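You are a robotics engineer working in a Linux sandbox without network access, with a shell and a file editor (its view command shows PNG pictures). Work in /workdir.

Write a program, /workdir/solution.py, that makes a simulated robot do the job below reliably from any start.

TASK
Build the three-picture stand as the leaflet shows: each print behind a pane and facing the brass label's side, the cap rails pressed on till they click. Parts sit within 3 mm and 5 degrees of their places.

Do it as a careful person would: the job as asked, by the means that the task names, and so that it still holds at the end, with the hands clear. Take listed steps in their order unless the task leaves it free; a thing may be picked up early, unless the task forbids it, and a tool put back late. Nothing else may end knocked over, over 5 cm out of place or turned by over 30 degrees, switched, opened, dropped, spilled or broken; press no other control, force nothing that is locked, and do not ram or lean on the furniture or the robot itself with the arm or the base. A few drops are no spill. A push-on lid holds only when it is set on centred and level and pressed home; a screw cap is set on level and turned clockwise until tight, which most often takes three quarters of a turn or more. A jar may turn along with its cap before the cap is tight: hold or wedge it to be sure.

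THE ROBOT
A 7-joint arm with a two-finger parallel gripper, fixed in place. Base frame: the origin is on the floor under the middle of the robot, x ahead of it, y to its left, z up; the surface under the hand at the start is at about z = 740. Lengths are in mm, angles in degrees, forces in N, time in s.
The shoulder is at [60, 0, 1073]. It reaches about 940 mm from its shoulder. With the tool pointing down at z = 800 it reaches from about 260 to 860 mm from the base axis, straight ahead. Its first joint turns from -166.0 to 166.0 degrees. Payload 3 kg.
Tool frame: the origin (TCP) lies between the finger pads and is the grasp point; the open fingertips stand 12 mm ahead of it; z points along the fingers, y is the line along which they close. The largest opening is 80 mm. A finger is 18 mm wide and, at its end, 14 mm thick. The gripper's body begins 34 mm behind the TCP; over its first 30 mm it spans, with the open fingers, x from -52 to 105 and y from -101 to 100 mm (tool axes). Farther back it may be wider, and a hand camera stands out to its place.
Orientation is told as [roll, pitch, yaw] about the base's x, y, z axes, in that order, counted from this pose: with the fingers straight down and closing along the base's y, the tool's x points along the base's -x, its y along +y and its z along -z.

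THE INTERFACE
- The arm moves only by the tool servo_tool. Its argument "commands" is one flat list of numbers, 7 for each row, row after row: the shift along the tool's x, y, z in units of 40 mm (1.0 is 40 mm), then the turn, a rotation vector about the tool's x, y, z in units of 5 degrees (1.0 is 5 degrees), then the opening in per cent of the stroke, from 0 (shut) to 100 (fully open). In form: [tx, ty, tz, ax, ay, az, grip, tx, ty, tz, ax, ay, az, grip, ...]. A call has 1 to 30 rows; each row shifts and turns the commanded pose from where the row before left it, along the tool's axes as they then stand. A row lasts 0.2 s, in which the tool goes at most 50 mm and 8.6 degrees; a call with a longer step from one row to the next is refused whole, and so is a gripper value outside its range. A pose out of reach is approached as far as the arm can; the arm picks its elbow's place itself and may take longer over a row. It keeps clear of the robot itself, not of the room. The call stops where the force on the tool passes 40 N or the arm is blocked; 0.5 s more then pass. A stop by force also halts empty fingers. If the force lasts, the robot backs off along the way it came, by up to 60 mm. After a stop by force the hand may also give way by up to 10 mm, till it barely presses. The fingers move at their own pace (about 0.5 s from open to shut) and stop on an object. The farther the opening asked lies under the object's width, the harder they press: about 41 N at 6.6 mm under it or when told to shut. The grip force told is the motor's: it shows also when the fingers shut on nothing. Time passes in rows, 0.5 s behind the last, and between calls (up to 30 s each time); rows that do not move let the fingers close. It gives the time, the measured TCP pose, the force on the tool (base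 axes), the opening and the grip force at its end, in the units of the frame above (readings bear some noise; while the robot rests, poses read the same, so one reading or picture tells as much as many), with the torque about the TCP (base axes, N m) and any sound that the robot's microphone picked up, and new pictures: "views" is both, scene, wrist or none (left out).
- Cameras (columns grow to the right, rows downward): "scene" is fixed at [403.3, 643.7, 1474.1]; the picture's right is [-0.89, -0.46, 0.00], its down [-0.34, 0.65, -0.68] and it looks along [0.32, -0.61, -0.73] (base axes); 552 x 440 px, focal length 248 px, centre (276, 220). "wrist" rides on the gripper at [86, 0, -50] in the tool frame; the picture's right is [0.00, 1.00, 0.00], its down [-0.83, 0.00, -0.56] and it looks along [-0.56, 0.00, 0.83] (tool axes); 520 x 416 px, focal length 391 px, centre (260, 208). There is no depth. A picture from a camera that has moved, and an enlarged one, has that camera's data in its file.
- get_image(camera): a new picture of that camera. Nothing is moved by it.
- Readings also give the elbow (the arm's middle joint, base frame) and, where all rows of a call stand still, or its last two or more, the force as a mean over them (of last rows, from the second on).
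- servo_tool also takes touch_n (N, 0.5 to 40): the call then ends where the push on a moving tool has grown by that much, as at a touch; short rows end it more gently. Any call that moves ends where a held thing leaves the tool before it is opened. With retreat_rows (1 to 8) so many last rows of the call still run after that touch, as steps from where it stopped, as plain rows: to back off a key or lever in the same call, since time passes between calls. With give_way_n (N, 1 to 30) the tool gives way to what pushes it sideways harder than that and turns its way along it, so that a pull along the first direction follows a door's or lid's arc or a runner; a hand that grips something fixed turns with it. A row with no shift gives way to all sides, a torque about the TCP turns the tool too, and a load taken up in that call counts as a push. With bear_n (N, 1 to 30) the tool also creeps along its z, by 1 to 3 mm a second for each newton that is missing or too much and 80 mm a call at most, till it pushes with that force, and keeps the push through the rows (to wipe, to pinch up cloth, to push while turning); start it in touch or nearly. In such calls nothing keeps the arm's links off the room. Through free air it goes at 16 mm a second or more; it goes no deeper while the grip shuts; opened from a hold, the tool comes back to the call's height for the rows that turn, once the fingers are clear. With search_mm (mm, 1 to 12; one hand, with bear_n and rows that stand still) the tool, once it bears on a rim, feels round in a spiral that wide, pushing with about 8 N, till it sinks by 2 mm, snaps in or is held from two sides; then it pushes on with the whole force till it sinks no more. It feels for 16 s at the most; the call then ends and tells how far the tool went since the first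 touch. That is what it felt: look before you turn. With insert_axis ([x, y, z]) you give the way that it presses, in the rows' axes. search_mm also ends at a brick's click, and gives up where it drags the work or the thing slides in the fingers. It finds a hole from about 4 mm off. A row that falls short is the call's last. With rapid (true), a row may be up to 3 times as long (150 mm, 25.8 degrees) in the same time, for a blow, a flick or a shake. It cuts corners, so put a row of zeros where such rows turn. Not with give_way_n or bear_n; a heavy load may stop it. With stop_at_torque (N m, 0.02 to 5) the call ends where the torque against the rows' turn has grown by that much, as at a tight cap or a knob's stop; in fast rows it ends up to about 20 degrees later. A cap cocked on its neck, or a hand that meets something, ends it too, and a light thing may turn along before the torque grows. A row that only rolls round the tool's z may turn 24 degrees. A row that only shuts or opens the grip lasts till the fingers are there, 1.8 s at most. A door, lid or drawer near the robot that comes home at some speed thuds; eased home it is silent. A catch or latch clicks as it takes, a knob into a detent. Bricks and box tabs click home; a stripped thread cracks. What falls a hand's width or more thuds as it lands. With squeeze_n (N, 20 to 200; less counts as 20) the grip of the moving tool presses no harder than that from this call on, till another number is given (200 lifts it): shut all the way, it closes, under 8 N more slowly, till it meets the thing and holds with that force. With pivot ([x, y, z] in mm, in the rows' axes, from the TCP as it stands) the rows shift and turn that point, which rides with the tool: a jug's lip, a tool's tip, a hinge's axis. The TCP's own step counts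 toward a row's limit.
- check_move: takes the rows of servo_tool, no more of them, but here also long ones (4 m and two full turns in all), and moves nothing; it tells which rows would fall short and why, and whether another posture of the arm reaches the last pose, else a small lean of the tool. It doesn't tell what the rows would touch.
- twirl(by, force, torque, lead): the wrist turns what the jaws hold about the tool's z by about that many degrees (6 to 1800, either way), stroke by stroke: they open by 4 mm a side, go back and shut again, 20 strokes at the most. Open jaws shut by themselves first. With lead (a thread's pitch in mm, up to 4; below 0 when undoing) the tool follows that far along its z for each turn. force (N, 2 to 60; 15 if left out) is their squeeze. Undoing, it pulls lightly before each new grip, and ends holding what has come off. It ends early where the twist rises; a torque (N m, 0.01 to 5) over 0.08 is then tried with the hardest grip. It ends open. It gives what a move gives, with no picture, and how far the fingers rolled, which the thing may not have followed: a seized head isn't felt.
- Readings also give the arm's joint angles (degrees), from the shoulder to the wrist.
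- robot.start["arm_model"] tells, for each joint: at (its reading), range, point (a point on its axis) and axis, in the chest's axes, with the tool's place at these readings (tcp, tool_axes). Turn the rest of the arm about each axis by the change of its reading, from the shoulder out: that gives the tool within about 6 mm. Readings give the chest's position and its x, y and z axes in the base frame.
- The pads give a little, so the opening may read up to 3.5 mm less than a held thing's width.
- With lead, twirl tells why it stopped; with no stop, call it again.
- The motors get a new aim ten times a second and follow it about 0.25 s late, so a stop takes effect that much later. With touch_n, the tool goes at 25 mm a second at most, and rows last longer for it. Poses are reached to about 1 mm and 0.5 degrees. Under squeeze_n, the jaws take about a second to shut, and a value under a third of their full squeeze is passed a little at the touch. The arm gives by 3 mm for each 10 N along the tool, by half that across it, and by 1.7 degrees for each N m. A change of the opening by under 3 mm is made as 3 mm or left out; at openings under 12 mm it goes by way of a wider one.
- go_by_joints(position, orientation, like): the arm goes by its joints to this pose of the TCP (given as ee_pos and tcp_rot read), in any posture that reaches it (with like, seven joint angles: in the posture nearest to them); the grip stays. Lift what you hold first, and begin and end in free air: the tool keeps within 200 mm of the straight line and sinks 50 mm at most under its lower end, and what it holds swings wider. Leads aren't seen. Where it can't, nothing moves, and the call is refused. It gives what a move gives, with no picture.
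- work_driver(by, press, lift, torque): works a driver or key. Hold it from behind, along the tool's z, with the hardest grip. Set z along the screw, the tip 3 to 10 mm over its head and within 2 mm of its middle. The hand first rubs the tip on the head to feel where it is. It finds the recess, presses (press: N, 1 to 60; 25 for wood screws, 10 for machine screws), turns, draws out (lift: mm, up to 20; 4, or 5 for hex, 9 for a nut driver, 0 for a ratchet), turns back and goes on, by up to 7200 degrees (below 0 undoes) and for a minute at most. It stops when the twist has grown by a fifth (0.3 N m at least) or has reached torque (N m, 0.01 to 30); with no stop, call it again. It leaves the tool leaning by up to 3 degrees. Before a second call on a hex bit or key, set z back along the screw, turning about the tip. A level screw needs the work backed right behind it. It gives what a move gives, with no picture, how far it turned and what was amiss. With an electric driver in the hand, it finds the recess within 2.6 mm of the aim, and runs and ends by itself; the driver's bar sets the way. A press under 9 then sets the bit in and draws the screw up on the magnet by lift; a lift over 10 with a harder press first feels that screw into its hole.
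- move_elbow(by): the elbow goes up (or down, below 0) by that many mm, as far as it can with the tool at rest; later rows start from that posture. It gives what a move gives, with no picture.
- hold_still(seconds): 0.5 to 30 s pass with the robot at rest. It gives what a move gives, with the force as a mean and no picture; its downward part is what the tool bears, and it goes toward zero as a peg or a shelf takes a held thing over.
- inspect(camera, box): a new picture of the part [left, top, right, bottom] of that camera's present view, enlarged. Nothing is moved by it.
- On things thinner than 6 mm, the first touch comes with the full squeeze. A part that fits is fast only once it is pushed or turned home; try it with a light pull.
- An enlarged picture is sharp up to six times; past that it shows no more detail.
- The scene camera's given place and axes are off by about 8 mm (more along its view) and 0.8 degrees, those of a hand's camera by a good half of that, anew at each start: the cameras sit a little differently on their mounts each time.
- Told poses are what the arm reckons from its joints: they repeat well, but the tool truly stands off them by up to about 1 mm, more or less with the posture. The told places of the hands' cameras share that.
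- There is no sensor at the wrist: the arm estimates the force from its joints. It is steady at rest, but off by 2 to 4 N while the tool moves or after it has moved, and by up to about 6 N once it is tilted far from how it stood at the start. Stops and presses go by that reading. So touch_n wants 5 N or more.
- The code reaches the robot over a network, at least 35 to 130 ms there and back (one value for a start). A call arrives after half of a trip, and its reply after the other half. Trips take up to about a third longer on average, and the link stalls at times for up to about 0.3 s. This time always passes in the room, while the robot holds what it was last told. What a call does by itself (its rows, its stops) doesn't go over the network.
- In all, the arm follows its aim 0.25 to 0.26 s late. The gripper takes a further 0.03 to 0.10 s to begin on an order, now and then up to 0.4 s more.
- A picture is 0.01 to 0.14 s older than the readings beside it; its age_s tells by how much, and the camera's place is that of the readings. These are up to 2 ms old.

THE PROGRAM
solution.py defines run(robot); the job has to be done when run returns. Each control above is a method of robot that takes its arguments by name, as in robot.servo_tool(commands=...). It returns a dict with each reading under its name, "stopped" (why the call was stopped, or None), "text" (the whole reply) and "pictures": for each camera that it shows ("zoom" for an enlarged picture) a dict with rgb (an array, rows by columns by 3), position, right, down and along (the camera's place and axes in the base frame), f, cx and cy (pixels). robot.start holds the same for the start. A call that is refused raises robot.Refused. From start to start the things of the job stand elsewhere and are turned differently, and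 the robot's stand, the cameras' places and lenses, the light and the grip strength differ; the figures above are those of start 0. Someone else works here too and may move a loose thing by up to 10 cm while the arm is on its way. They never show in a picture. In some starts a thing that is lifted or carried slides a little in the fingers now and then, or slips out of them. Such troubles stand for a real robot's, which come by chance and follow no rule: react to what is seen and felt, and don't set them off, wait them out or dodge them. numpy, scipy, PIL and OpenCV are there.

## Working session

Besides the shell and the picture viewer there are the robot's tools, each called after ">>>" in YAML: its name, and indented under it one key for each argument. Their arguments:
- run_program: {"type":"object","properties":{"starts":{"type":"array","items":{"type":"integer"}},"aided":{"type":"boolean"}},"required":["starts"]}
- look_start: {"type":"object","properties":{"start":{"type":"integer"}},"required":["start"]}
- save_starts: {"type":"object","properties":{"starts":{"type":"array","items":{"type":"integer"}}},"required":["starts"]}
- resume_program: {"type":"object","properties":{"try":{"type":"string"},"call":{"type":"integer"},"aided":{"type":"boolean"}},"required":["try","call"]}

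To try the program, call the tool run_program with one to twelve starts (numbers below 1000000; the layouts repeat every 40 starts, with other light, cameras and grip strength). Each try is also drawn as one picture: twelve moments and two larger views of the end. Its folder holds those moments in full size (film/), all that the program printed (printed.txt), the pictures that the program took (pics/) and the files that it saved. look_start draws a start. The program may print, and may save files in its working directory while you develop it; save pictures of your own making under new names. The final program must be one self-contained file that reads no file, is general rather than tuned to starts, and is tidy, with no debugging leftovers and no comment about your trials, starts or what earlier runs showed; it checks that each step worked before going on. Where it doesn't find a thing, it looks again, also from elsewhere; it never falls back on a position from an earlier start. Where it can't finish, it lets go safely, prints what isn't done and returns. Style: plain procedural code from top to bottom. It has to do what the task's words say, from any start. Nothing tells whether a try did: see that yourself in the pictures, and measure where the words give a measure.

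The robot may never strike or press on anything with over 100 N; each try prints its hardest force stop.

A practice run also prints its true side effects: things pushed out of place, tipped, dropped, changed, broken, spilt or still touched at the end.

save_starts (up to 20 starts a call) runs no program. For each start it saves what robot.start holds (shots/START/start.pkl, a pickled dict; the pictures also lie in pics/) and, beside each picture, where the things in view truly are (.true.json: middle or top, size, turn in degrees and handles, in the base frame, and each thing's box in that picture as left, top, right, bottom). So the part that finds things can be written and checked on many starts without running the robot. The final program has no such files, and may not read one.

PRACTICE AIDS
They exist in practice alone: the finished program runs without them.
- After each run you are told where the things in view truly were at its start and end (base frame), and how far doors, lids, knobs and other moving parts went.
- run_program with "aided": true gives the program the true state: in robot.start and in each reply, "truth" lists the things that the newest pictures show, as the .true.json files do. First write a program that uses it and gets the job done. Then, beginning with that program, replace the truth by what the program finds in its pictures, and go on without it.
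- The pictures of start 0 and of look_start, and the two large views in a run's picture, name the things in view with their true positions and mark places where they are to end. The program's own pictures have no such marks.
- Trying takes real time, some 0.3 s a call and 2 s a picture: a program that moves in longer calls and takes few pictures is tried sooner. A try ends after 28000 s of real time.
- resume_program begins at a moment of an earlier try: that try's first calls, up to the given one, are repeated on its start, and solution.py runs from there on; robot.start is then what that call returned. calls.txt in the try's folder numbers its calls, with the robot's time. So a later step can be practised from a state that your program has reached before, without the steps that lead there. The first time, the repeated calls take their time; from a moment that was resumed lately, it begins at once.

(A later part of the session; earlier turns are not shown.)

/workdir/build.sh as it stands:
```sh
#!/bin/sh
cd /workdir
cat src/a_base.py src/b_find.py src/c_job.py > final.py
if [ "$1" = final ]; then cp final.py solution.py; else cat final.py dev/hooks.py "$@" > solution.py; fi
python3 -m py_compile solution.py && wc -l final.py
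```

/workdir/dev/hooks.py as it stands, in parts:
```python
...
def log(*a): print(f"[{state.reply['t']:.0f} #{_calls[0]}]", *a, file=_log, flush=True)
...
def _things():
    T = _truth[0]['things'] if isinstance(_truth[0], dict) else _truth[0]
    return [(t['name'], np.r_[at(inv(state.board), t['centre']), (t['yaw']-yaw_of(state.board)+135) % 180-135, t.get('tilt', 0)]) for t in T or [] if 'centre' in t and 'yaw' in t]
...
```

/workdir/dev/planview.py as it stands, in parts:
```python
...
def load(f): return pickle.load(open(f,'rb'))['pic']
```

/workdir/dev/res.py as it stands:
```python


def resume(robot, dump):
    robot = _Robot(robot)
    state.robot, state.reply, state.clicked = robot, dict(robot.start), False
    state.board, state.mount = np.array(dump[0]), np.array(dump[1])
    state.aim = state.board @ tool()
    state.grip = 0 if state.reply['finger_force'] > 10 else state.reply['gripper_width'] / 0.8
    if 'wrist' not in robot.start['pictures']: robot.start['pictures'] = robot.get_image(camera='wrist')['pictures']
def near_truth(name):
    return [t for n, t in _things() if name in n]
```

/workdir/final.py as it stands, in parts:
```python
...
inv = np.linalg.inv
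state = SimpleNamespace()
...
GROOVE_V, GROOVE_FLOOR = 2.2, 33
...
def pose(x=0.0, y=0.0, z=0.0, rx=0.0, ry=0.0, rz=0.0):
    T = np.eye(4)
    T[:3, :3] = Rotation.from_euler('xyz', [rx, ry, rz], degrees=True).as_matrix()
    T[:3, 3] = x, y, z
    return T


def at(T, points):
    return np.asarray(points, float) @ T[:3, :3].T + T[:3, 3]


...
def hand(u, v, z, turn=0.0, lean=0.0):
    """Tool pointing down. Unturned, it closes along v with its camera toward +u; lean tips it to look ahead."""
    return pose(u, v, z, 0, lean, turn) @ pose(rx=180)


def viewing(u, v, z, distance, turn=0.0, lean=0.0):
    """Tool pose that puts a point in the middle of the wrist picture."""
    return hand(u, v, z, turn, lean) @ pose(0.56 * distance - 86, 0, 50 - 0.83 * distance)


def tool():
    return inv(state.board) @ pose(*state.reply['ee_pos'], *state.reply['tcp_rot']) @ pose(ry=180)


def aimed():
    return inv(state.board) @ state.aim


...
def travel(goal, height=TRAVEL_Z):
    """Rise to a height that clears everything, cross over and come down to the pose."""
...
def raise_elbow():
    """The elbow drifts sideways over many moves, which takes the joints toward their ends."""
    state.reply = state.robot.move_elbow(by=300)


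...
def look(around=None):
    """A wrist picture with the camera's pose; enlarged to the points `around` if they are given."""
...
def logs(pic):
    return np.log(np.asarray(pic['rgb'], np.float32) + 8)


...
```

View /tmp/m211.png

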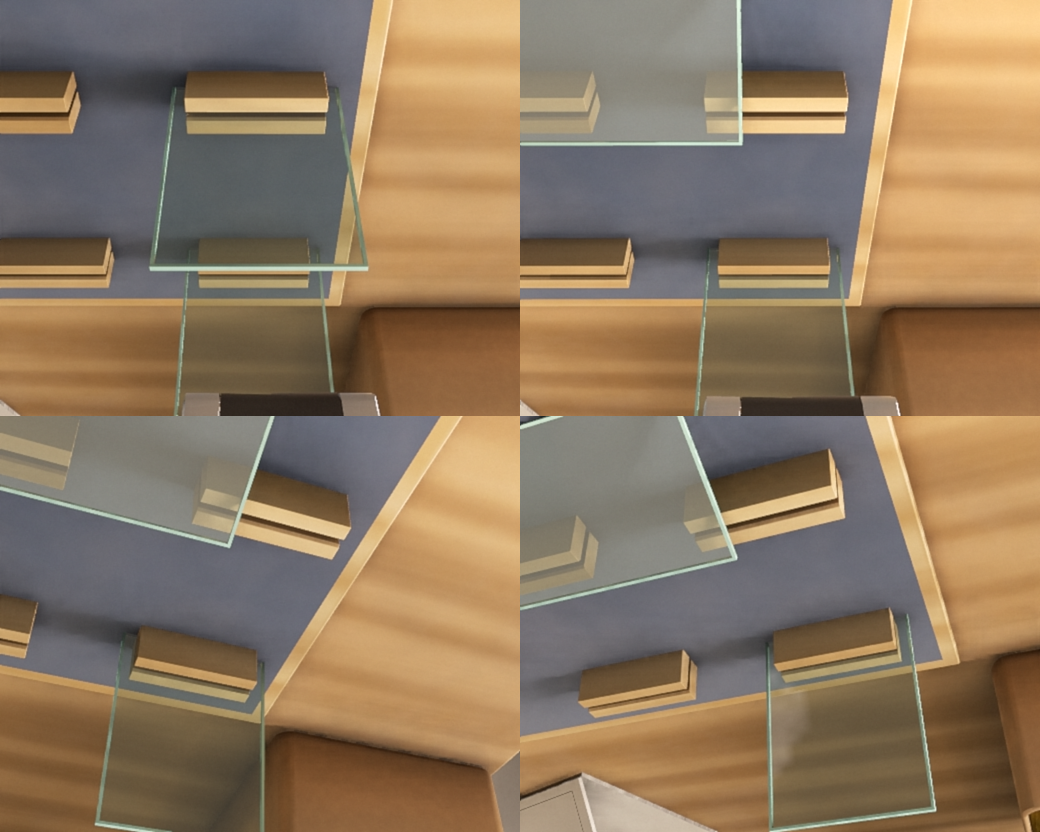

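```bash
cd /workdir && python3 - <<'E'
import pickle,glob
for f in sorted(glob.glob('runs/052_start125/d02*.pkl')):
    d=pickle.load(open(f,'rb')); T=d['truth']
    T=T['things'] if isinstance(T,dict) else T
    print(f,[t for t in T or [] if 'pane' in t['name']][:1])
E
for r in 024_start41 024_start7 052_start125; do ls runs/$r | head -5 | tr '\n' ' '; echo; done
for s in 140 141 142 143 144 145 146 147 148 149 150 151; do echo -n "$s: "; grep "measure_plinth ->" runs/061_start$s/log.txt | cut -c1-100 | tr '\n' ' '; grep "take pane" runs/061_start$s/log.txt | awk '{print $2}' | tr '\n' ' '; echo; done
```

```text
runs/052_start125/d020_sheet.pkl [{'name': 'acrylic pane', 'centre': [110.0, 690.0, 799.0], 'size': [74.0, 2.0, 100.0], 'yaw': -45.0, 'tilt': 2, 'foot_top_z': [749.0, 849.0]}]
runs/052_start125/d021_sheet.pkl [{'name': 'acrylic pane', 'centre': [223.0, 493.0, 749.0], 'size': [74.0, 2.0, 100.0], 'yaw': -2.0, 'tilt': 98, 'foot_top_z': [736.0, 762.0]}]
runs/052_start125/d022_sheet.pkl [{'name': 'acrylic pane', 'centre': [223.0, 493.0, 749.0], 'size': [74.0, 2.0, 100.0], 'yaw': -2.0, 'tilt': 98, 'foot_top_z': [736.0, 762.0]}]
runs/052_start125/d023_sheet.pkl [{'name': 'acrylic pane', 'centre': [223.0, 493.0, 749.0], 'size': [74.0, 2.0, 100.0], 'yaw': -2.0, 'tilt': 98, 'foot_top_z': [736.0, 762.0]}]
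calls.txt d001_plinth.pkl d002_plinth.pkl d003_plinth.pkl d004_plinth.pkl 
calls.txt d001_plinth.pkl d002_plinth.pkl d003_plinth.pkl d004_plinth.pkl 
calls.txt d001_plinth.pkl d002_plinth.pkl d003_plinth.pkl d004_plinth.pkl 
140: [30 #28]    measure_plinth -> None [423.1 542.  749.1   0.    0.  -45.2] mount [ 4.9  0.3 -1.4  0.1  #167] #184] #203] #226] 
141: [30 #28]    measure_plinth -> None [421.3 471.  750.3   0.    0.  -44.9] mount [-0.9 -2.6 -1.  -0.4  #159] #178] #199] 
142: [30 #28]    measure_plinth -> None [386.4 506.8 749.5   0.    0.  -45. ] mount [ 1.5 -0.   2.8 -0.2  #147] #166] #187] #204] 
143: [32 #28]    measure_plinth -> None [494.  542.6 748.9   0.    0.  -45. ] mount [-6.7  0.7  5.5  0.   #173] #192] #212] #228] 
144: [31 #28]    measure_plinth -> None [492.8 542.4 749.1   0.    0.  -45. ] mount [-3.2 -2.3 -3.1  0.1  #173] #194] #214] #231] 
145: [31 #28]    measure_plinth -> None [387.3 436.7 750.2   0.    0.  -45.1] mount [-3.2 -0.6 -2.3 -0.1  #159] #177] #195] 
146: [30 #28]    measure_plinth -> None [386.6 507.4 749.3   0.    0.  -44.9] mount [-1.4 -1.4  8.1 -0.3  #161] #181] #203] #220] 
147: [30 #28]    measure_plinth -> None [422.3 542.2 748.7   0.    0.  -44.9] mount [-3.7  0.6 -0.9 -0.3  #172] #193] #211] #228] 
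148: [31 #28]    measure_plinth -> None [456.6 506.7 748.2   0.    0.  -45. ] mount [-3.8 -3.4  0.4 -0.1  #152] #169] #188] #204] 
149: [31 #28]    measure_plinth -> None [386.8 507.  749.2   0.    0.  -45. ] mount [-0.2  3.6 -5.1  0.4  #160] #180] #201] #219] 
150: [32 #28]    measure_plinth -> None [492.1 471.9 748.9   0.    0.  -45. ] mount [ 2.  -5.3 -5.2  0.2  #153] #173] #192] #212] 
151: [30 #28]    measure_plinth -> None [421.4 542.8 749.2   0.    0.  -45. ] mount [-1.1 -1.2  1.9 -0.3  #177] #195] #214] #233] 
```

```bash
cd /workdir && cat > dev/mktab.py <<'E'
import pickle,glob,re,numpy as np
tab=[]
for run in sorted(glob.glob('runs/061_start*')+glob.glob('runs/058_start*')):
    d=pickle.load(open(sorted(glob.glob(run+'/d0*.pkl'))[-1],'rb'))
    times={int(l.split()[0]):float(l.split()[1]) for l in open(run+'/calls.txt') if l.split() and l.split()[0].isdigit()}
    slot=None
    for l in open(run+'/log.txt'):
        m=re.search(r'>> slide_in_sheet pane (\S+) (\S+)',l)
        if m: v,slot=int(m[1]),int(m[2])
        m=re.search(r'#(\d+)\]\s+take pane \[(.*?)\] -> True',l)
        if m and abs(float(m[2].split()[2])-70)<.5:
            c=int(m[1]); tab.append((times[c],run[5:],c,v,slot,np.round(d['board'],6).tolist(),np.round(d['mount'],6).tolist()))
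open('dev/tab.py','w').write(f'\nTAB = {tab}\n')
from collections import Counter
dup=Counter(t[0] for t in tab)
for r in sorted({t[1] for t in tab}): print(r,[(t[2],t[0],'DUP' if dup[t[0]]>1 else '') for t in tab if t[1]==r])
E
python3 dev/mktab.py
cat > dev/drop.py <<'E'

def begin(robot):
    t = robot.start['t']; e = min(TAB, key=lambda e: abs(e[0] - t)); print(e[:5], round(t, 2))
    resume(robot, e[5:]); _tag[0] = 'x'; state.grip = 0
    return e[3], e[4], np.random.default_rng(int(e[0] * 10) + SEED)
def drop_on_way(slot, rng, lo=0.0):
    here = aimed(); goal = pose(z=90) @ hand(slot, -GROOVE_V, 151)
    up = pose(z=240 - here[2, 3]) @ here
    f = rng.uniform(lo, 1) ** 1.5 * 0.9
    rows = []
    for A, B in ((here, up), (up, goal)):
        shift = at(inv(A), B[:3, 3]); n = int(np.ceil(np.linalg.norm(shift) / 40)); rows += [np.r_[shift / 40 / n, 0, 0, 0]] * n
    k = 2 + int(f * (len(rows) - 4))
    cmd = [float(x) for i, r in enumerate(rows) for x in (*r, 0 if i < k else 30)]
    state.reply = state.robot.servo_tool(commands=cmd, views='none'); state.aim = state.board @ tool(); state.grip = 30
    print('dropped at row', k, 'of', len(rows))
def lying():
    return [t for n, t in _things() if 'pane' in n and t[4] > 12]
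SEED = 0
E
cat > dev/y.py <<'E'

def run(robot):
    v, slot, rng = begin(robot)
    drop_on_way(slot, rng); raise_elbow(); state.grip = 100
    seen = []
    for u in (-300, -100, 100):
        travel(viewing(u, -100, 15, 380, -90)); look(); seen += lying()
    print(seen[:1])
    if seen:
        u, v, z = seen[0][:3]
        for turn in (-90, -140, -30):
            travel(viewing(u, v, z, 260, turn)); look()
E
./build.sh dev/res.py dev/tab.py dev/drop.py dev/y.py
```

```text
058_start128 [(168, 263.9, ''), (177, 279.1, ''), (196, 312.9, ''), (235, 375.3, '')]
058_start129 [(170, 272.7, ''), (188, 305.0, ''), (227, 368.5, ''), (377, 552.3, '')]
058_start130 [(155, 241.8, 'DUP'), (174, 274.5, ''), (210, 334.4, '')]
058_start131 [(155, 242.9, ''), (175, 276.2, ''), (208, 333.9, '')]
058_start132 [(150, 235.2, ''), (167, 266.3, ''), (186, 298.8, '')]
058_start133 [(151, 245.0, ''), (172, 281.1, ''), (210, 343.5, '')]
058_start134 [(148, 231.0, ''), (167, 263.4, ''), (188, 299.2, '')]
058_start135 [(149, 232.3, ''), (168, 264.5, ''), (187, 296.6, '')]
058_start136 [(155, 248.3, ''), (176, 282.8, ''), (196, 317.0, '')]
058_start137 [(160, 241.8, 'DUP'), (180, 274.9, ''), (207, 316.1, '')]
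058_start138 [(159, 254.8, ''), (176, 287.8, ''), (197, 322.4, '')]
058_start139 [(152, 242.8, ''), (170, 274.4, ''), (188, 306.4, '')]
061_start140 [(167, 264.9, ''), (184, 295.8, ''), (226, 362.7, '')]
061_start141 [(159, 244.8, ''), (178, 277.4, ''), (199, 312.5, '')]
061_start142 [(147, 234.1, ''), (166, 266.7, ''), (204, 327.4, '')]
061_start143 [(173, 280.7, ''), (192, 314.1, ''), (228, 377.8, '')]
061_start144 [(173, 279.4, ''), (194, 313.6, ''), (231, 376.3, '')]
061_start145 [(159, 246.2, ''), (177, 278.6, ''), (195, 310.6, '')]
061_start146 [(161, 245.3, ''), (181, 278.4, ''), (220, 341.8, '')]
061_start147 [(172, 271.2, ''), (193, 305.1, ''), (228, 365.6, '')]
061_start148 [(152, 242.6, ''), (169, 273.9, ''), (204, 335.7, '')]
061_start149 [(160, 244.4, ''), (180, 277.3, ''), (219, 338.6, '')]
061_start150 [(153, 252.5, ''), (173, 287.1, ''), (212, 352.1, '')]
061_start151 [(177, 268.7, ''), (195, 300.1, ''), (233, 362.4, '')]
803 final.py
```

>>> resume_program:
  try: "061_start140"
  call: 167
  aided: true

```text
start 140: the program ran to its end; ended at 292 s after 21 calls; force stops 0; side effects: none; picture: runs/063_start140/film.png
truly, at the start (base frame, mm): grooved gilt frame middle [648.0, 394.0, 808.0], turned -45.0 degrees; red flower print middle [197.0, 692.0, 799.0], turned -45.0 degrees; acrylic pane middle [197.0, 847.0, 799.0], turned -45.0 degrees; grooved gilt frame middle [571.0, 316.0, 808.0], turned -45.0 degrees; blue flower print middle [119.0, 614.0, 799.0], turned -45.0 degrees; acrylic pane middle [119.0, 770.0, 799.0], turned -45.0 degrees; grooved gilt frame middle [493.0, 238.0, 808.0], turned -45.0 degrees; yellow flower print middle [275.0, 770.0, 799.0], turned -45.0 degrees; acrylic pane middle [41.0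, 692.0, 799.0], turned -45.0 degrees; brass pillar middle [705.0, 295.0, 810.0], turned -45.0 degrees; brass pillar middle [634.0, 224.0, 810.0], turned -45.0 degrees; cap rail middle [231.0, 528.0, 756.0], turned -41.0 degrees; cap rail middle [320.0, 440.0, 756.0], turned -48.0 degrees; cap rail middle [396.0, 351.0, 756.0], turned 49.0 degrees; walnut plinth middle [422.0, 542.0, 764.0], turned -45.0 degrees; mantel job board middle [383.0, 503.0, 754.0], turned -45.0 degrees
truly, at the end (base frame, mm): grooved gilt frame middle [350.0, 615.0, 824.0], turned -45.0 degrees; red flower print middle [352.0, 617.0, 832.0], turned -45.0 degrees; acrylic pane middle [197.0, 847.0, 799.0], turned -45.0 degrees; grooved gilt frame middle [422.0, 543.0, 824.0], turned -45.0 degrees; blue flower print middle [424.0, 544.0, 832.0], turned -45.0 degrees; acrylic pane middle [119.0, 770.0, 799.0], turned -45.0 degrees; grooved gilt frame middle [494.0, 471.0, 824.0], turned -45.0 degrees; yellow flower print middle [496.0, 472.0, 832.0], turned -45.0 degrees; acrylic pane middle [214.0, 701.0, 766.0], turned -44.0 degrees; brass pillar middle [705.0, 295.0, 810.0], turned -45.0 degrees; brass pillar middle [634.0, 224.0, 810.0], turned -45.0 degrees; cap rail middle [231.0, 528.0, 756.0], turned -41.0 degrees; cap rail middle [320.0, 440.0, 756.0], turned -48.0 degrees; cap rail middle [396.0, 351.0, 756.0], turned 49.0 degrees; mantel job board middle [383.0, 503.0, 754.0], turned -45.0 degrees; walnut plinth middle [422.0, 542.0, 764.0], turned -45.0 degrees
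(264.9, '061_start140', 167, -165, -102) 264.9
dropped at row 7 of 12
[array([-260.2,  -36.1,   16.9,    1.2,  109. ])]
```

>>> resume_program:
  try: "061_start141"
  call: 178
  aided: true

```text
start 141: the program ran to its end; ended at 306 s after 21 calls; force stops 0; side effects: none; picture: runs/064_start141/film.png
truly, at the start (base frame, mm): grooved gilt frame middle [648.0, 323.0, 808.0], turned -45.0 degrees; red flower print middle [197.0, 621.0, 799.0], turned -45.0 degrees; acrylic pane middle [197.0, 777.0, 799.0], turned -45.0 degrees; grooved gilt frame middle [571.0, 245.0, 808.0], turned -45.0 degrees; blue flower print middle [119.0, 543.0, 799.0], turned -45.0 degrees; acrylic pane middle [119.0, 699.0, 799.0], turned -45.0 degrees; grooved gilt frame middle [493.0, 168.0, 808.0], turned -45.0 degrees; yellow flower print middle [275.0, 699.0, 799.0], turned -45.0 degrees; acrylic pane middle [41.0, 621.0, 799.0], turned -45.0 degrees; brass pillar middle [705.0, 224.0, 810.0], turned -45.0 degrees; brass pillar middle [634.0, 153.0, 810.0], turned -45.0 degrees; cap rail middle [231.0, 457.0, 756.0], turned -41.0 degrees; cap rail middle [320.0, 369.0, 756.0], turned -48.0 degrees; cap rail middle [408.0, 281.0, 756.0], turned -43.0 degrees; mantel job board middle [383.0, 433.0, 754.0], turned -45.0 degrees; walnut plinth middle [422.0, 472.0, 764.0], turned -45.0 degrees
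truly, at the end (base frame, mm): grooved gilt frame middle [350.0, 544.0, 824.0], turned -45.0 degrees; red flower print middle [351.0, 546.0, 832.0], turned -45.0 degrees; acrylic pane middle [197.0, 777.0, 799.0], turned -45.0 degrees; grooved gilt frame middle [422.0, 472.0, 824.0], turned -45.0 degrees; blue flower print middle [424.0, 474.0, 832.0], turned -45.0 degrees; acrylic pane middle [153.0, 735.0, 770.0], turned -45.0 degrees; grooved gilt frame middle [494.0, 400.0, 824.0], turned -45.0 degrees; yellow flower print middle [495.0, 402.0, 832.0], turned -45.0 degrees; acrylic pane middle [348.0, 542.0, 832.0], turned -45.0 degrees; walnut plinth middle [422.0, 472.0, 764.0], turned -45.0 degrees; mantel job board middle [383.0, 433.0, 754.0], turned -45.0 degrees; yellow shirt middle [223.0, 1013.0, 776.0], its own corners (two of the hem, then the upper outer ends) [[159.0, 928.0, 746.0], [239.0, 974.0, 746.0], [315.0, 1019.0, 752.0], [133.0, 1003.0, 745.0]], the middle of its top edge [259.0, 1121.0, 752.0], 21% lying open; shirt tray middle [224.0, 1009.0, 785.0], turned -45.0 degrees
(277.4, '061_start141', 178, -55, 0) 277.4
dropped at row 3 of 14
[array([-376.4,   -2.6,   19.7,   -0.1,   90. ])]
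```

>>> resume_program:
  try: "061_start142"
  call: 204
  aided: true

```text
start 142: the program ran to its end; ended at 355 s after 21 calls; force stops 0; side effects: none; picture: runs/065_start142/film.png
truly, at the start (base frame, mm): grooved gilt frame middle [613.0, 359.0, 808.0], turned -45.0 degrees; red flower print middle [161.0, 656.0, 799.0], turned -45.0 degrees; acrylic pane middle [161.0, 812.0, 799.0], turned -45.0 degrees; grooved gilt frame middle [535.0, 281.0, 808.0], turned -45.0 degrees; blue flower print middle [84.0, 579.0, 799.0], turned -45.0 degrees; acrylic pane middle [84.0, 734.0, 799.0], turned -45.0 degrees; grooved gilt frame middle [457.0, 203.0, 808.0], turned -45.0 degrees; yellow flower print middle [239.0, 734.0, 799.0], turned -45.0 degrees; acrylic pane middle [6.0, 656.0, 799.0], turned -45.0 degrees; brass pillar middle [670.0, 260.0, 810.0], turned -45.0 degrees; brass pillar middle [599.0, 189.0, 810.0], turned -45.0 degrees; cap rail middle [183.0, 510.0, 756.0], turned -58.0 degrees; cap rail middle [284.0, 404.0, 756.0], turned -48.0 degrees; cap rail middle [372.0, 331.0, 756.0], turned -52.0 degrees; mantel job board middle [348.0, 468.0, 754.0], turned -45.0 degrees; walnut plinth middle [387.0, 507.0, 764.0], turned -45.0 degrees
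truly, at the end (base frame, mm): grooved gilt frame middle [316.0, 580.0, 824.0], turned -45.0 degrees; red flower print middle [317.0, 582.0, 832.0], turned -45.0 degrees; acrylic pane middle [299.0, 543.0, 790.0], turned -47.0 degrees; grooved gilt frame middle [387.0, 507.0, 824.0], turned -45.0 degrees; blue flower print middle [388.0, 509.0, 832.0], turned -45.0 degrees; acrylic pane middle [385.0, 506.0, 832.0], turned -45.0 degrees; grooved gilt frame middle [459.0, 435.0, 824.0], turned -45.0 degrees; yellow flower print middle [460.0, 437.0, 832.0], turned -45.0 degrees; acrylic pane middle [314.0, 579.0, 832.0], turned -45.0 degrees; brass pillar middle [670.0, 260.0, 810.0], turned -45.0 degrees; brass pillar middle [599.0, 189.0, 810.0], turned -45.0 degrees; cap rail middle [183.0, 510.0, 756.0], turned -58.0 degrees; cap rail middle [284.0, 404.0, 756.0], turned -48.0 degrees; walnut plinth middle [387.0, 507.0, 764.0], turned -45.0 degrees; mantel job board middle [348.0, 468.0, 754.0], turned -45.0 degrees; leaflet middle [521.0, 823.0, 873.0], turned -30.0 degrees
(327.4, '061_start142', 204, 55, 102) 327.4
dropped at row 11 of 17
[array([-87.4, -36.2,  40.5,  -2. ,  36. ])]
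```

>>> resume_program:
  try: "061_start143"
  call: 173
  aided: true

```text
start 143: the program ran to its end; ended at 297 s after 12 calls; force stops 0; side effects: none; picture: runs/066_start143/film.png
truly, at the start (base frame, mm): grooved gilt frame middle [719.0, 394.0, 808.0], turned -45.0 degrees; red flower print middle [268.0, 692.0, 799.0], turned -45.0 degrees; acrylic pane middle [268.0, 847.0, 799.0], turned -45.0 degrees; grooved gilt frame middle [641.0, 316.0, 808.0], turned -45.0 degrees; blue flower print middle [190.0, 614.0, 799.0], turned -45.0 degrees; acrylic pane middle [190.0, 770.0, 799.0], turned -45.0 degrees; grooved gilt frame middle [564.0, 238.0, 808.0], turned -45.0 degrees; yellow flower print middle [345.0, 770.0, 799.0], turned -45.0 degrees; acrylic pane middle [112.0, 692.0, 799.0], turned -45.0 degrees; brass pillar middle [776.0, 295.0, 810.0], turned -45.0 degrees; brass pillar middle [705.0, 224.0, 810.0], turned -45.0 degrees; cap rail middle [302.0, 528.0, 756.0], turned -41.0 degrees; cap rail middle [412.0, 436.0, 756.0], turned 22.0 degrees; cap rail middle [503.0, 351.0, 756.0], turned -176.0 degrees
truly, at the end (base frame, mm): grooved gilt frame middle [421.0, 614.0, 824.0], turned -45.0 degrees; red flower print middle [423.0, 616.0, 832.0], turned -45.0 degrees; acrylic pane middle [268.0, 847.0, 799.0], turned -45.0 degrees; grooved gilt frame middle [493.0, 542.0, 824.0], turned -45.0 degrees; blue flower print middle [495.0, 544.0, 832.0], turned -45.0 degrees; acrylic pane middle [190.0, 770.0, 799.0], turned -45.0 degrees; grooved gilt frame middle [565.0, 470.0, 824.0], turned -45.0 degrees; yellow flower print middle [567.0, 472.0, 832.0], turned -45.0 degrees; acrylic pane middle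 [113.0, 688.0, 799.0], turned -45.0 degrees; brass pillar middle [776.0, 295.0, 810.0], turned -45.0 degrees; brass pillar middle [705.0, 224.0, 810.0], turned -45.0 degrees; cap rail middle [302.0, 528.0, 756.0], turned -41.0 degrees; cap rail middle [412.0, 436.0, 756.0], turned 22.0 degrees; cap rail middle [503.0, 351.0, 756.0], turned -176.0 degrees; mantel job board middle [454.0, 503.0, 754.0], turned -45.0 degrees; walnut plinth middle [493.0, 542.0, 764.0], turned -45.0 degrees
(280.7, '061_start143', 173, -165, -102) 280.7
dropped at row 4 of 12
[]
```

>>> resume_program:
  try: "061_start144"
  call: 194
  aided: true

```text
start 144: the program ran to its end; ended at 342 s after 21 calls; force stops 0; side effects: none; picture: runs/067_start144/film.png
truly, at the start (base frame, mm): grooved gilt frame middle [719.0, 394.0, 808.0], turned -45.0 degrees; red flower print middle [268.0, 692.0, 799.0], turned -45.0 degrees; acrylic pane middle [268.0, 847.0, 799.0], turned -45.0 degrees; grooved gilt frame middle [641.0, 316.0, 808.0], turned -45.0 degrees; blue flower print middle [190.0, 614.0, 799.0], turned -45.0 degrees; acrylic pane middle [190.0, 770.0, 799.0], turned -45.0 degrees; grooved gilt frame middle [564.0, 238.0, 808.0], turned -45.0 degrees; yellow flower print middle [345.0, 770.0, 799.0], turned -45.0 degrees; acrylic pane middle [112.0, 692.0, 799.0], turned -45.0 degrees; brass pillar middle [776.0, 295.0, 810.0], turned -45.0 degrees; brass pillar middle [705.0, 224.0, 810.0], turned -45.0 degrees; cap rail middle [302.0, 528.0, 756.0], turned -41.0 degrees; cap rail middle [390.0, 460.0, 756.0], turned -178.0 degrees; cap rail middle [462.0, 360.0, 756.0], turned -14.0 degrees
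truly, at the end (base frame, mm): grooved gilt frame middle [421.0, 615.0, 824.0], turned -45.0 degrees; red flower print middle [423.0, 616.0, 832.0], turned -45.0 degrees; acrylic pane middle [268.0, 847.0, 799.0], turned -45.0 degrees; grooved gilt frame middle [493.0, 543.0, 824.0], turned -45.0 degrees; blue flower print middle [495.0, 545.0, 832.0], turned -45.0 degrees; acrylic pane middle [322.0, 755.0, 765.0], turned 29.0 degrees; grooved gilt frame middle [565.0, 470.0, 824.0], turned -45.0 degrees; acrylic pane middle [419.0, 613.0, 832.0], turned -45.0 degrees; brass pillar middle [776.0, 295.0, 810.0], turned -45.0 degrees; cap rail middle [302.0, 528.0, 756.0], turned -41.0 degrees; walnut plinth middle [493.0, 542.0, 764.0], turned -45.0 degrees; mantel job board middle [454.0, 503.0, 754.0], turned -45.0 degrees; leaflet middle [686.0, 727.0, 873.0], turned -57.0 degrees; yellow shirt middle [294.0, 1084.0, 776.0], its own corners (two of the hem, then the upper outer ends) [[230.0, 999.0, 746.0], [310.0, 1044.0, 746.0], [386.0, 1090.0, 752.0], [204.0, 1074.0, 745.0]], the middle of its top edge [330.0, 1191.0, 752.0], 21% lying open; shirt tray middle [295.0, 1080.0, 785.0], turned -45.0 degrees
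(313.6, '061_start144', 194, -55, 0) 313.6
dropped at row 9 of 14
[array([-271.1,   29.6,   15.9, -106. ,   85. ])]
```

>>> resume_program:
  try: "061_start145"
  call: 195
  aided: true

```text
start 145: the program ran to its end; ended at 339 s after 21 calls; force stops 0; side effects: none; picture: runs/068_start145/film.png
truly, at the start (base frame, mm): grooved gilt frame middle [613.0, 288.0, 808.0], turned -45.0 degrees; red flower print middle [161.0, 586.0, 799.0], turned -45.0 degrees; acrylic pane middle [161.0, 741.0, 799.0], turned -45.0 degrees; grooved gilt frame middle [535.0, 210.0, 808.0], turned -45.0 degrees; blue flower print middle [84.0, 508.0, 799.0], turned -45.0 degrees; acrylic pane middle [84.0, 664.0, 799.0], turned -45.0 degrees; grooved gilt frame middle [457.0, 132.0, 808.0], turned -45.0 degrees; yellow flower print middle [239.0, 664.0, 799.0], turned -45.0 degrees; acrylic pane middle [6.0, 586.0, 799.0], turned -45.0 degrees; brass pillar middle [670.0, 189.0, 810.0], turned -45.0 degrees; brass pillar middle [599.0, 118.0, 810.0], turned -45.0 degrees; cap rail middle [196.0, 422.0, 756.0], turned -41.0 degrees; cap rail middle [284.0, 334.0, 756.0], turned -48.0 degrees; cap rail middle [383.0, 252.0, 756.0], turned -16.0 degrees; mantel job board middle [348.0, 397.0, 754.0], turned -45.0 degrees; walnut plinth middle [387.0, 436.0, 764.0], turned -45.0 degrees
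truly, at the end (base frame, mm): grooved gilt frame middle [315.0, 509.0, 824.0], turned -45.0 degrees; acrylic pane middle [185.0, 646.0, 750.0], turned 43.0 degrees; cap rail middle [196.0, 422.0, 756.0], turned -41.0 degrees; cap rail middle [284.0, 334.0, 756.0], turned -48.0 degrees; walnut plinth middle [387.0, 436.0, 764.0], turned -45.0 degrees; mantel job board middle [348.0, 397.0, 754.0], turned -45.0 degrees; leaflet middle [559.0, 734.0, 873.0], turned -40.0 degrees; shirt tray middle [189.0, 974.0, 785.0], turned -45.0 degrees; yellow shirt middle [187.0, 978.0, 776.0], its own corners (two of the hem, then the upper outer ends) [[124.0, 893.0, 746.0], [204.0, 938.0, 746.0], [279.0, 984.0, 752.0], [98.0, 968.0, 745.0]], the middle of its top edge [224.0, 1085.0, 752.0], 21% lying open
(310.6, '061_start145', 195, 55, 102) 310.6
dropped at row 3 of 17
[array([-291.1,    4.7,   -0.2,  -91.9,   90. ])]
```

>>> resume_program:
  try: "061_start146"
  call: 161
  aided: true

```text
start 146: the program ran to its end; ended at 273 s after 21 calls; force stops 0; side effects: none; picture: runs/069_start146/film.png
truly, at the start (base frame, mm): grooved gilt frame middle [613.0, 358.0, 808.0], turned -45.0 degrees; red flower print middle [161.0, 656.0, 799.0], turned -45.0 degrees; acrylic pane middle [161.0, 812.0, 799.0], turned -45.0 degrees; grooved gilt frame middle [535.0, 281.0, 808.0], turned -45.0 degrees; blue flower print middle [84.0, 579.0, 799.0], turned -45.0 degrees; acrylic pane middle [84.0, 734.0, 799.0], turned -45.0 degrees; grooved gilt frame middle [458.0, 203.0, 808.0], turned -45.0 degrees; yellow flower print middle [239.0, 734.0, 799.0], turned -45.0 degrees; acrylic pane middle [6.0, 656.0, 799.0], turned -45.0 degrees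; brass pillar middle [670.0, 260.0, 810.0], turned -45.0 degrees; brass pillar middle [599.0, 189.0, 810.0], turned -45.0 degrees; cap rail middle [196.0, 493.0, 756.0], turned -41.0 degrees; cap rail middle [284.0, 404.0, 756.0], turned -48.0 degrees; cap rail middle [373.0, 316.0, 756.0], turned -43.0 degrees; mantel job board middle [348.0, 468.0, 754.0], turned -45.0 degrees; walnut plinth middle [387.0, 507.0, 764.0], turned -45.0 degrees
truly, at the end (base frame, mm): grooved gilt frame middle [315.0, 579.0, 824.0], turned -45.0 degrees; red flower print middle [316.0, 580.0, 832.0], turned -45.0 degrees; acrylic pane middle [161.0, 812.0, 799.0], turned -45.0 degrees; grooved gilt frame middle [387.0, 507.0, 824.0], turned -45.0 degrees; blue flower print middle [389.0, 509.0, 832.0], turned -45.0 degrees; acrylic pane middle [84.0, 734.0, 799.0], turned -45.0 degrees; grooved gilt frame middle [459.0, 435.0, 824.0], turned -45.0 degrees; yellow flower print middle [461.0, 436.0, 832.0], turned -45.0 degrees; acrylic pane middle [178.0, 650.0, 770.0], turned -45.0 degrees; brass pillar middle [670.0, 260.0, 810.0], turned -45.0 degrees; brass pillar middle [599.0, 189.0, 810.0], turned -45.0 degrees; cap rail middle [196.0, 493.0, 756.0], turned -41.0 degrees; cap rail middle [284.0, 404.0, 756.0], turned -48.0 degrees; cap rail middle [373.0, 316.0, 756.0], turned -43.0 degrees; mantel job board middle [348.0, 468.0, 754.0], turned -45.0 degrees; walnut plinth middle [387.0, 507.0, 764.0], turned -45.0 degrees
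(245.3, '061_start146', 161, -165, -102) 245.3
dropped at row 7 of 12
[array([-248.4,  -46.2,   20.7,   -0.1,   90. ])]
```

>>> resume_program:
  try: "061_start147"
  call: 193
  aided: true

```text
start 147: the program ran to its end; ended at 320 s after 12 calls; force stops 0; side effects: none; picture: runs/070_start147/film.png
truly, at the start (base frame, mm): grooved gilt frame middle [648.0, 394.0, 808.0], turned -45.0 degrees; red flower print middle [197.0, 692.0, 799.0], turned -45.0 degrees; acrylic pane middle [197.0, 847.0, 799.0], turned -45.0 degrees; grooved gilt frame middle [571.0, 316.0, 808.0], turned -45.0 degrees; blue flower print middle [119.0, 614.0, 799.0], turned -45.0 degrees; acrylic pane middle [119.0, 770.0, 799.0], turned -45.0 degrees; grooved gilt frame middle [493.0, 238.0, 808.0], turned -45.0 degrees; yellow flower print middle [275.0, 770.0, 799.0], turned -45.0 degrees; acrylic pane middle [41.0, 692.0, 799.0], turned -45.0 degrees; brass pillar middle [705.0, 295.0, 810.0], turned -45.0 degrees; brass pillar middle [634.0, 224.0, 810.0], turned -45.0 degrees; cap rail middle [237.0, 515.0, 756.0], turned 77.0 degrees; cap rail middle [320.0, 440.0, 756.0], turned -48.0 degrees; cap rail middle [408.0, 351.0, 756.0], turned -43.0 degrees; walnut plinth middle [422.0, 542.0, 764.0], turned -45.0 degrees; mantel job board middle [383.0, 503.0, 754.0], turned -45.0 degrees
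truly, at the end (base frame, mm): grooved gilt frame middle [350.0, 615.0, 824.0], turned -45.0 degrees; red flower print middle [352.0, 616.0, 832.0], turned -45.0 degrees; acrylic pane middle [197.0, 847.0, 799.0], turned -45.0 degrees; grooved gilt frame middle [422.0, 543.0, 824.0], turned -45.0 degrees; blue flower print middle [424.0, 545.0, 832.0], turned -45.0 degrees; acrylic pane middle [115.0, 769.0, 799.0], turned -45.0 degrees; grooved gilt frame middle [495.0, 470.0, 824.0], turned -45.0 degrees; yellow flower print middle [497.0, 472.0, 832.0], turned -45.0 degrees; acrylic pane middle [348.0, 613.0, 832.0], turned -45.0 degrees; brass pillar middle [705.0, 295.0, 810.0], turned -45.0 degrees; brass pillar middle [634.0, 224.0, 810.0], turned -45.0 degrees; cap rail middle [237.0, 515.0, 756.0], turned 78.0 degrees; cap rail middle [320.0, 440.0, 756.0], turned -48.0 degrees; cap rail middle [408.0, 351.0, 756.0], turned -43.0 degrees; mantel job board middle [383.0, 503.0, 754.0], turned -45.0 degrees; walnut plinth middle [422.0, 542.0, 764.0], turned -45.0 degrees
(305.1, '061_start147', 193, -55, 0) 305.1
dropped at row 2 of 14
[]
```

>>> resume_program:
  try: "061_start148"
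  call: 204
  aided: true

```text
start 148: the program ran to its end; ended at 367 s after 21 calls; force stops 0; side effects: none; picture: runs/071_start148/film.png
truly, at the start (base frame, mm): grooved gilt frame middle [684.0, 358.0, 808.0], turned -45.0 degrees; red flower print middle [232.0, 656.0, 799.0], turned -45.0 degrees; acrylic pane middle [232.0, 812.0, 799.0], turned -45.0 degrees; grooved gilt frame middle [606.0, 281.0, 808.0], turned -45.0 degrees; blue flower print middle [154.0, 579.0, 799.0], turned -45.0 degrees; acrylic pane middle [154.0, 734.0, 799.0], turned -45.0 degrees; grooved gilt frame middle [528.0, 203.0, 808.0], turned -45.0 degrees; yellow flower print middle [310.0, 734.0, 799.0], turned -45.0 degrees; acrylic pane middle [77.0, 656.0, 799.0], turned -45.0 degrees; brass pillar middle [740.0, 260.0, 810.0], turned -45.0 degrees; brass pillar middle [670.0, 189.0, 810.0], turned -45.0 degrees; cap rail middle [267.0, 493.0, 756.0], turned -41.0 degrees; cap rail middle [344.0, 414.0, 756.0], turned 29.0 degrees; cap rail middle [443.0, 316.0, 756.0], turned -43.0 degrees; mantel job board middle [419.0, 468.0, 754.0], turned -45.0 degrees; walnut plinth middle [458.0, 507.0, 764.0], turned -45.0 degrees
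truly, at the end (base frame, mm): grooved gilt frame middle [385.0, 579.0, 824.0], turned -45.0 degrees; red flower print middle [387.0, 580.0, 832.0], turned -45.0 degrees; acrylic pane middle [135.0, 598.0, 786.0], turned -135.0 degrees; grooved gilt frame middle [457.0, 508.0, 824.0], turned -45.0 degrees; blue flower print middle [459.0, 509.0, 832.0], turned -45.0 degrees; acrylic pane middle [456.0, 506.0, 832.0], turned -45.0 degrees; grooved gilt frame middle [530.0, 435.0, 824.0], turned -45.0 degrees; yellow flower print middle [531.0, 437.0, 832.0], turned -45.0 degrees; acrylic pane middle [384.0, 577.0, 832.0], turned -46.0 degrees; brass pillar middle [740.0, 260.0, 810.0], turned -45.0 degrees; brass pillar middle [670.0, 189.0, 810.0], turned -45.0 degrees; cap rail middle [267.0, 493.0, 756.0], turned -41.0 degrees; cap rail middle [344.0, 414.0, 756.0], turned 29.0 degrees; cap rail middle [443.0, 316.0, 756.0], turned -43.0 degrees; mantel job board middle [419.0, 468.0, 754.0], turned -45.0 degrees; walnut plinth middle [458.0, 507.0, 764.0], turned -45.0 degrees
(335.7, '061_start148', 204, 55, 102) 335.7
dropped at row 2 of 17
[array([-291.9, -162.9,   37.8,  -90. ,   90. ])]
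```

>>> resume_program:
  try: "061_start149"
  call: 160
  aided: true

```text
start 149: the program ran to its end; ended at 260 s after 12 calls; force stops 0; side effects: none; picture: runs/072_start149/film.png
truly, at the start (base frame, mm): grooved gilt frame middle [613.0, 358.0, 808.0], turned -45.0 degrees; red flower print middle [161.0, 656.0, 799.0], turned -45.0 degrees; acrylic pane middle [161.0, 812.0, 799.0], turned -45.0 degrees; grooved gilt frame middle [535.0, 281.0, 808.0], turned -45.0 degrees; blue flower print middle [84.0, 579.0, 799.0], turned -45.0 degrees; acrylic pane middle [84.0, 734.0, 799.0], turned -45.0 degrees; grooved gilt frame middle [458.0, 203.0, 808.0], turned -45.0 degrees; yellow flower print middle [239.0, 734.0, 799.0], turned -45.0 degrees; acrylic pane middle [6.0, 656.0, 799.0], turned -45.0 degrees; brass pillar middle [670.0, 260.0, 810.0], turned -45.0 degrees; brass pillar middle [599.0, 189.0, 810.0], turned -45.0 degrees; cap rail middle [196.0, 493.0, 756.0], turned -41.0 degrees; cap rail middle [284.0, 404.0, 756.0], turned -48.0 degrees; cap rail middle [373.0, 316.0, 756.0], turned -43.0 degrees
truly, at the end (base frame, mm): grooved gilt frame middle [315.0, 579.0, 824.0], turned -45.0 degrees; red flower print middle [317.0, 581.0, 832.0], turned -45.0 degrees; acrylic pane middle [161.0, 812.0, 799.0], turned -45.0 degrees; grooved gilt frame middle [387.0, 507.0, 824.0], turned -45.0 degrees; blue flower print middle [389.0, 510.0, 832.0], turned -45.0 degrees; acrylic pane middle [84.0, 734.0, 799.0], turned -45.0 degrees; grooved gilt frame middle [459.0, 435.0, 824.0], turned -45.0 degrees; yellow flower print middle [461.0, 437.0, 832.0], turned -45.0 degrees; acrylic pane middle [7.0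, 652.0, 799.0], turned -45.0 degrees; brass pillar middle [670.0, 260.0, 810.0], turned -45.0 degrees; brass pillar middle [599.0, 189.0, 810.0], turned -45.0 degrees; cap rail middle [196.0, 493.0, 756.0], turned -41.0 degrees; cap rail middle [284.0, 404.0, 756.0], turned -48.0 degrees; cap rail middle [373.0, 316.0, 756.0], turned -43.0 degrees; mantel job board middle [348.0, 468.0, 754.0], turned -45.0 degrees; walnut plinth middle [387.0, 507.0, 764.0], turned -45.0 degrees
(244.4, '061_start149', 160, -165, -102) 244.4
dropped at row 2 of 12
[]
```

>>> resume_program:
  try: "061_start150"
  call: 173
  aided: true

```text
start 150: the program ran to its end; ended at 303 s after 12 calls; force stops 0; side effects: none; picture: runs/073_start150/film.png
truly, at the start (base frame, mm): grooved gilt frame middle [719.0, 323.0, 808.0], turned -45.0 degrees; red flower print middle [268.0, 621.0, 799.0], turned -45.0 degrees; acrylic pane middle [268.0, 777.0, 799.0], turned -45.0 degrees; grooved gilt frame middle [641.0, 245.0, 808.0], turned -45.0 degrees; blue flower print middle [190.0, 543.0, 799.0], turned -45.0 degrees; acrylic pane middle [190.0, 699.0, 799.0], turned -45.0 degrees; grooved gilt frame middle [564.0, 168.0, 808.0], turned -45.0 degrees; yellow flower print middle [345.0, 699.0, 799.0], turned -45.0 degrees; acrylic pane middle [112.0, 621.0, 799.0], turned -45.0 degrees; brass pillar middle [776.0, 224.0, 810.0], turned -45.0 degrees; brass pillar middle [705.0, 153.0, 810.0], turned -45.0 degrees; cap rail middle [302.0, 457.0, 756.0], turned -41.0 degrees; cap rail middle [390.0, 369.0, 756.0], turned -48.0 degrees; cap rail middle [479.0, 281.0, 756.0], turned -43.0 degrees; mantel job board middle [454.0, 433.0, 754.0], turned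 -45.0 degrees; walnut plinth middle [493.0, 472.0, 764.0], turned -45.0 degrees
truly, at the end (base frame, mm): grooved gilt frame middle [421.0, 544.0, 824.0], turned -45.0 degrees; red flower print middle [423.0, 546.0, 832.0], turned -45.0 degrees; acrylic pane middle [268.0, 777.0, 799.0], turned -45.0 degrees; grooved gilt frame middle [493.0, 471.0, 824.0], turned -45.0 degrees; blue flower print middle [494.0, 473.0, 832.0], turned -45.0 degrees; acrylic pane middle [190.0, 700.0, 799.0], turned -45.0 degrees; grooved gilt frame middle [565.0, 400.0, 824.0], turned -45.0 degrees; yellow flower print middle [567.0, 401.0, 832.0], turned -45.0 degrees; acrylic pane middle [419.0, 543.0, 832.0], turned -45.0 degrees; brass pillar middle [776.0, 224.0, 810.0], turned -45.0 degrees; brass pillar middle [705.0, 153.0, 810.0], turned -45.0 degrees; cap rail middle [302.0, 458.0, 756.0], turned -41.0 degrees; cap rail middle [390.0, 369.0, 756.0], turned -48.0 degrees; cap rail middle [479.0, 281.0, 756.0], turned -43.0 degrees; mantel job board middle [454.0, 433.0, 754.0], turned -45.0 degrees; walnut plinth middle [493.0, 472.0, 764.0], turned -45.0 degrees
(287.1, '061_start150', 173, -55, 0) 287.1
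dropped at row 2 of 14
[]
```

>>> resume_program:
  try: "061_start151"
  call: 233
  aided: true

```text
start 151: the program ran to its end; ended at 390 s after 21 calls; force stops 0; side effects: none; picture: runs/074_start151/film.png
truly, at the start (base frame, mm): grooved gilt frame middle [648.0, 394.0, 808.0], turned -45.0 degrees; red flower print middle [197.0, 692.0, 799.0], turned -45.0 degrees; acrylic pane middle [197.0, 847.0, 799.0], turned -45.0 degrees; grooved gilt frame middle [571.0, 316.0, 808.0], turned -45.0 degrees; blue flower print middle [119.0, 614.0, 799.0], turned -45.0 degrees; acrylic pane middle [119.0, 770.0, 799.0], turned -45.0 degrees; grooved gilt frame middle [493.0, 238.0, 808.0], turned -45.0 degrees; yellow flower print middle [275.0, 770.0, 799.0], turned -45.0 degrees; acrylic pane middle [41.0, 692.0, 799.0], turned -45.0 degrees; brass pillar middle [705.0, 295.0, 810.0], turned -45.0 degrees; brass pillar middle [634.0, 224.0, 810.0], turned -45.0 degrees; cap rail middle [231.0, 528.0, 756.0], turned -41.0 degrees; cap rail middle [320.0, 440.0, 756.0], turned -48.0 degrees; cap rail middle [408.0, 351.0, 756.0], turned -43.0 degrees; mantel job board middle [383.0, 503.0, 754.0], turned -45.0 degrees; walnut plinth middle [422.0, 542.0, 764.0], turned -45.0 degrees
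truly, at the end (base frame, mm): grooved gilt frame middle [352.0, 617.0, 824.0], turned -45.0 degrees; red flower print middle [354.0, 619.0, 832.0], turned -45.0 degrees; acrylic pane middle [325.0, 585.0, 788.0], turned -45.0 degrees; grooved gilt frame middle [422.0, 542.0, 824.0], turned -45.0 degrees; blue flower print middle [424.0, 544.0, 832.0], turned -45.0 degrees; acrylic pane middle [421.0, 541.0, 832.0], turned -45.0 degrees; grooved gilt frame middle [494.0, 471.0, 824.0], turned -45.0 degrees; acrylic pane middle [351.0, 615.0, 832.0], turned -45.0 degrees; cap rail middle [231.0, 528.0, 756.0], turned -41.0 degrees; cap rail middle [320.0, 440.0, 756.0], turned -48.0 degrees; cap rail middle [408.0, 351.0, 756.0], turned -43.0 degrees; walnut plinth middle [422.0, 542.0, 764.0], turned -45.0 degrees; mantel job board middle [383.0, 503.0, 754.0], turned -45.0 degrees; leaflet middle [681.0, 685.0, 873.0], turned -62.0 degrees
(362.4, '061_start151', 233, 55, 102) 362.4
dropped at row 11 of 17
[array([-98.1, -38.2,  38.8,  -0. ,  40. ])]
```

```bash
cd /workdir && cat > dev/mint.py <<'E'
import sys,pickle,glob
sys.path.insert(0,'/workdir')
import final as F, numpy as np, cv2
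from final import *
def minty(pic, width):
    colour = ndimage.gaussian_filter(logs(pic), (0.6, 0.6, 0))
    tone = colour[..., 1] - 0.65 * colour[..., 0] - 0.1 * colour[..., 2]
    return tone - ndimage.grey_opening(tone, 2 * width + 1)
if __name__=='__main__':
    rows=[]
    for r in sys.argv[1:]:
        fs=sorted(glob.glob(f'runs/{r}_*/d0*.pkl'))
        row=[]
        for f in (fs[0], fs[3]):
            pic=pickle.load(open(f,'rb'))['pic']
            m=np.clip(minty(pic,3)/0.4*255,0,255).astype(np.uint8)
            row+= [np.asarray(pic['rgb'])[...,::-1], np.dstack([m]*3)]
        rows.append(np.hstack(row))
    cv2.imwrite('/tmp/m.png',cv2.resize(np.vstack(rows),None,fx=.85,fy=.85,interpolation=cv2.INTER_AREA))
E
python3 dev/mint.py 063 065 067 068
```

```text
(no output)
```

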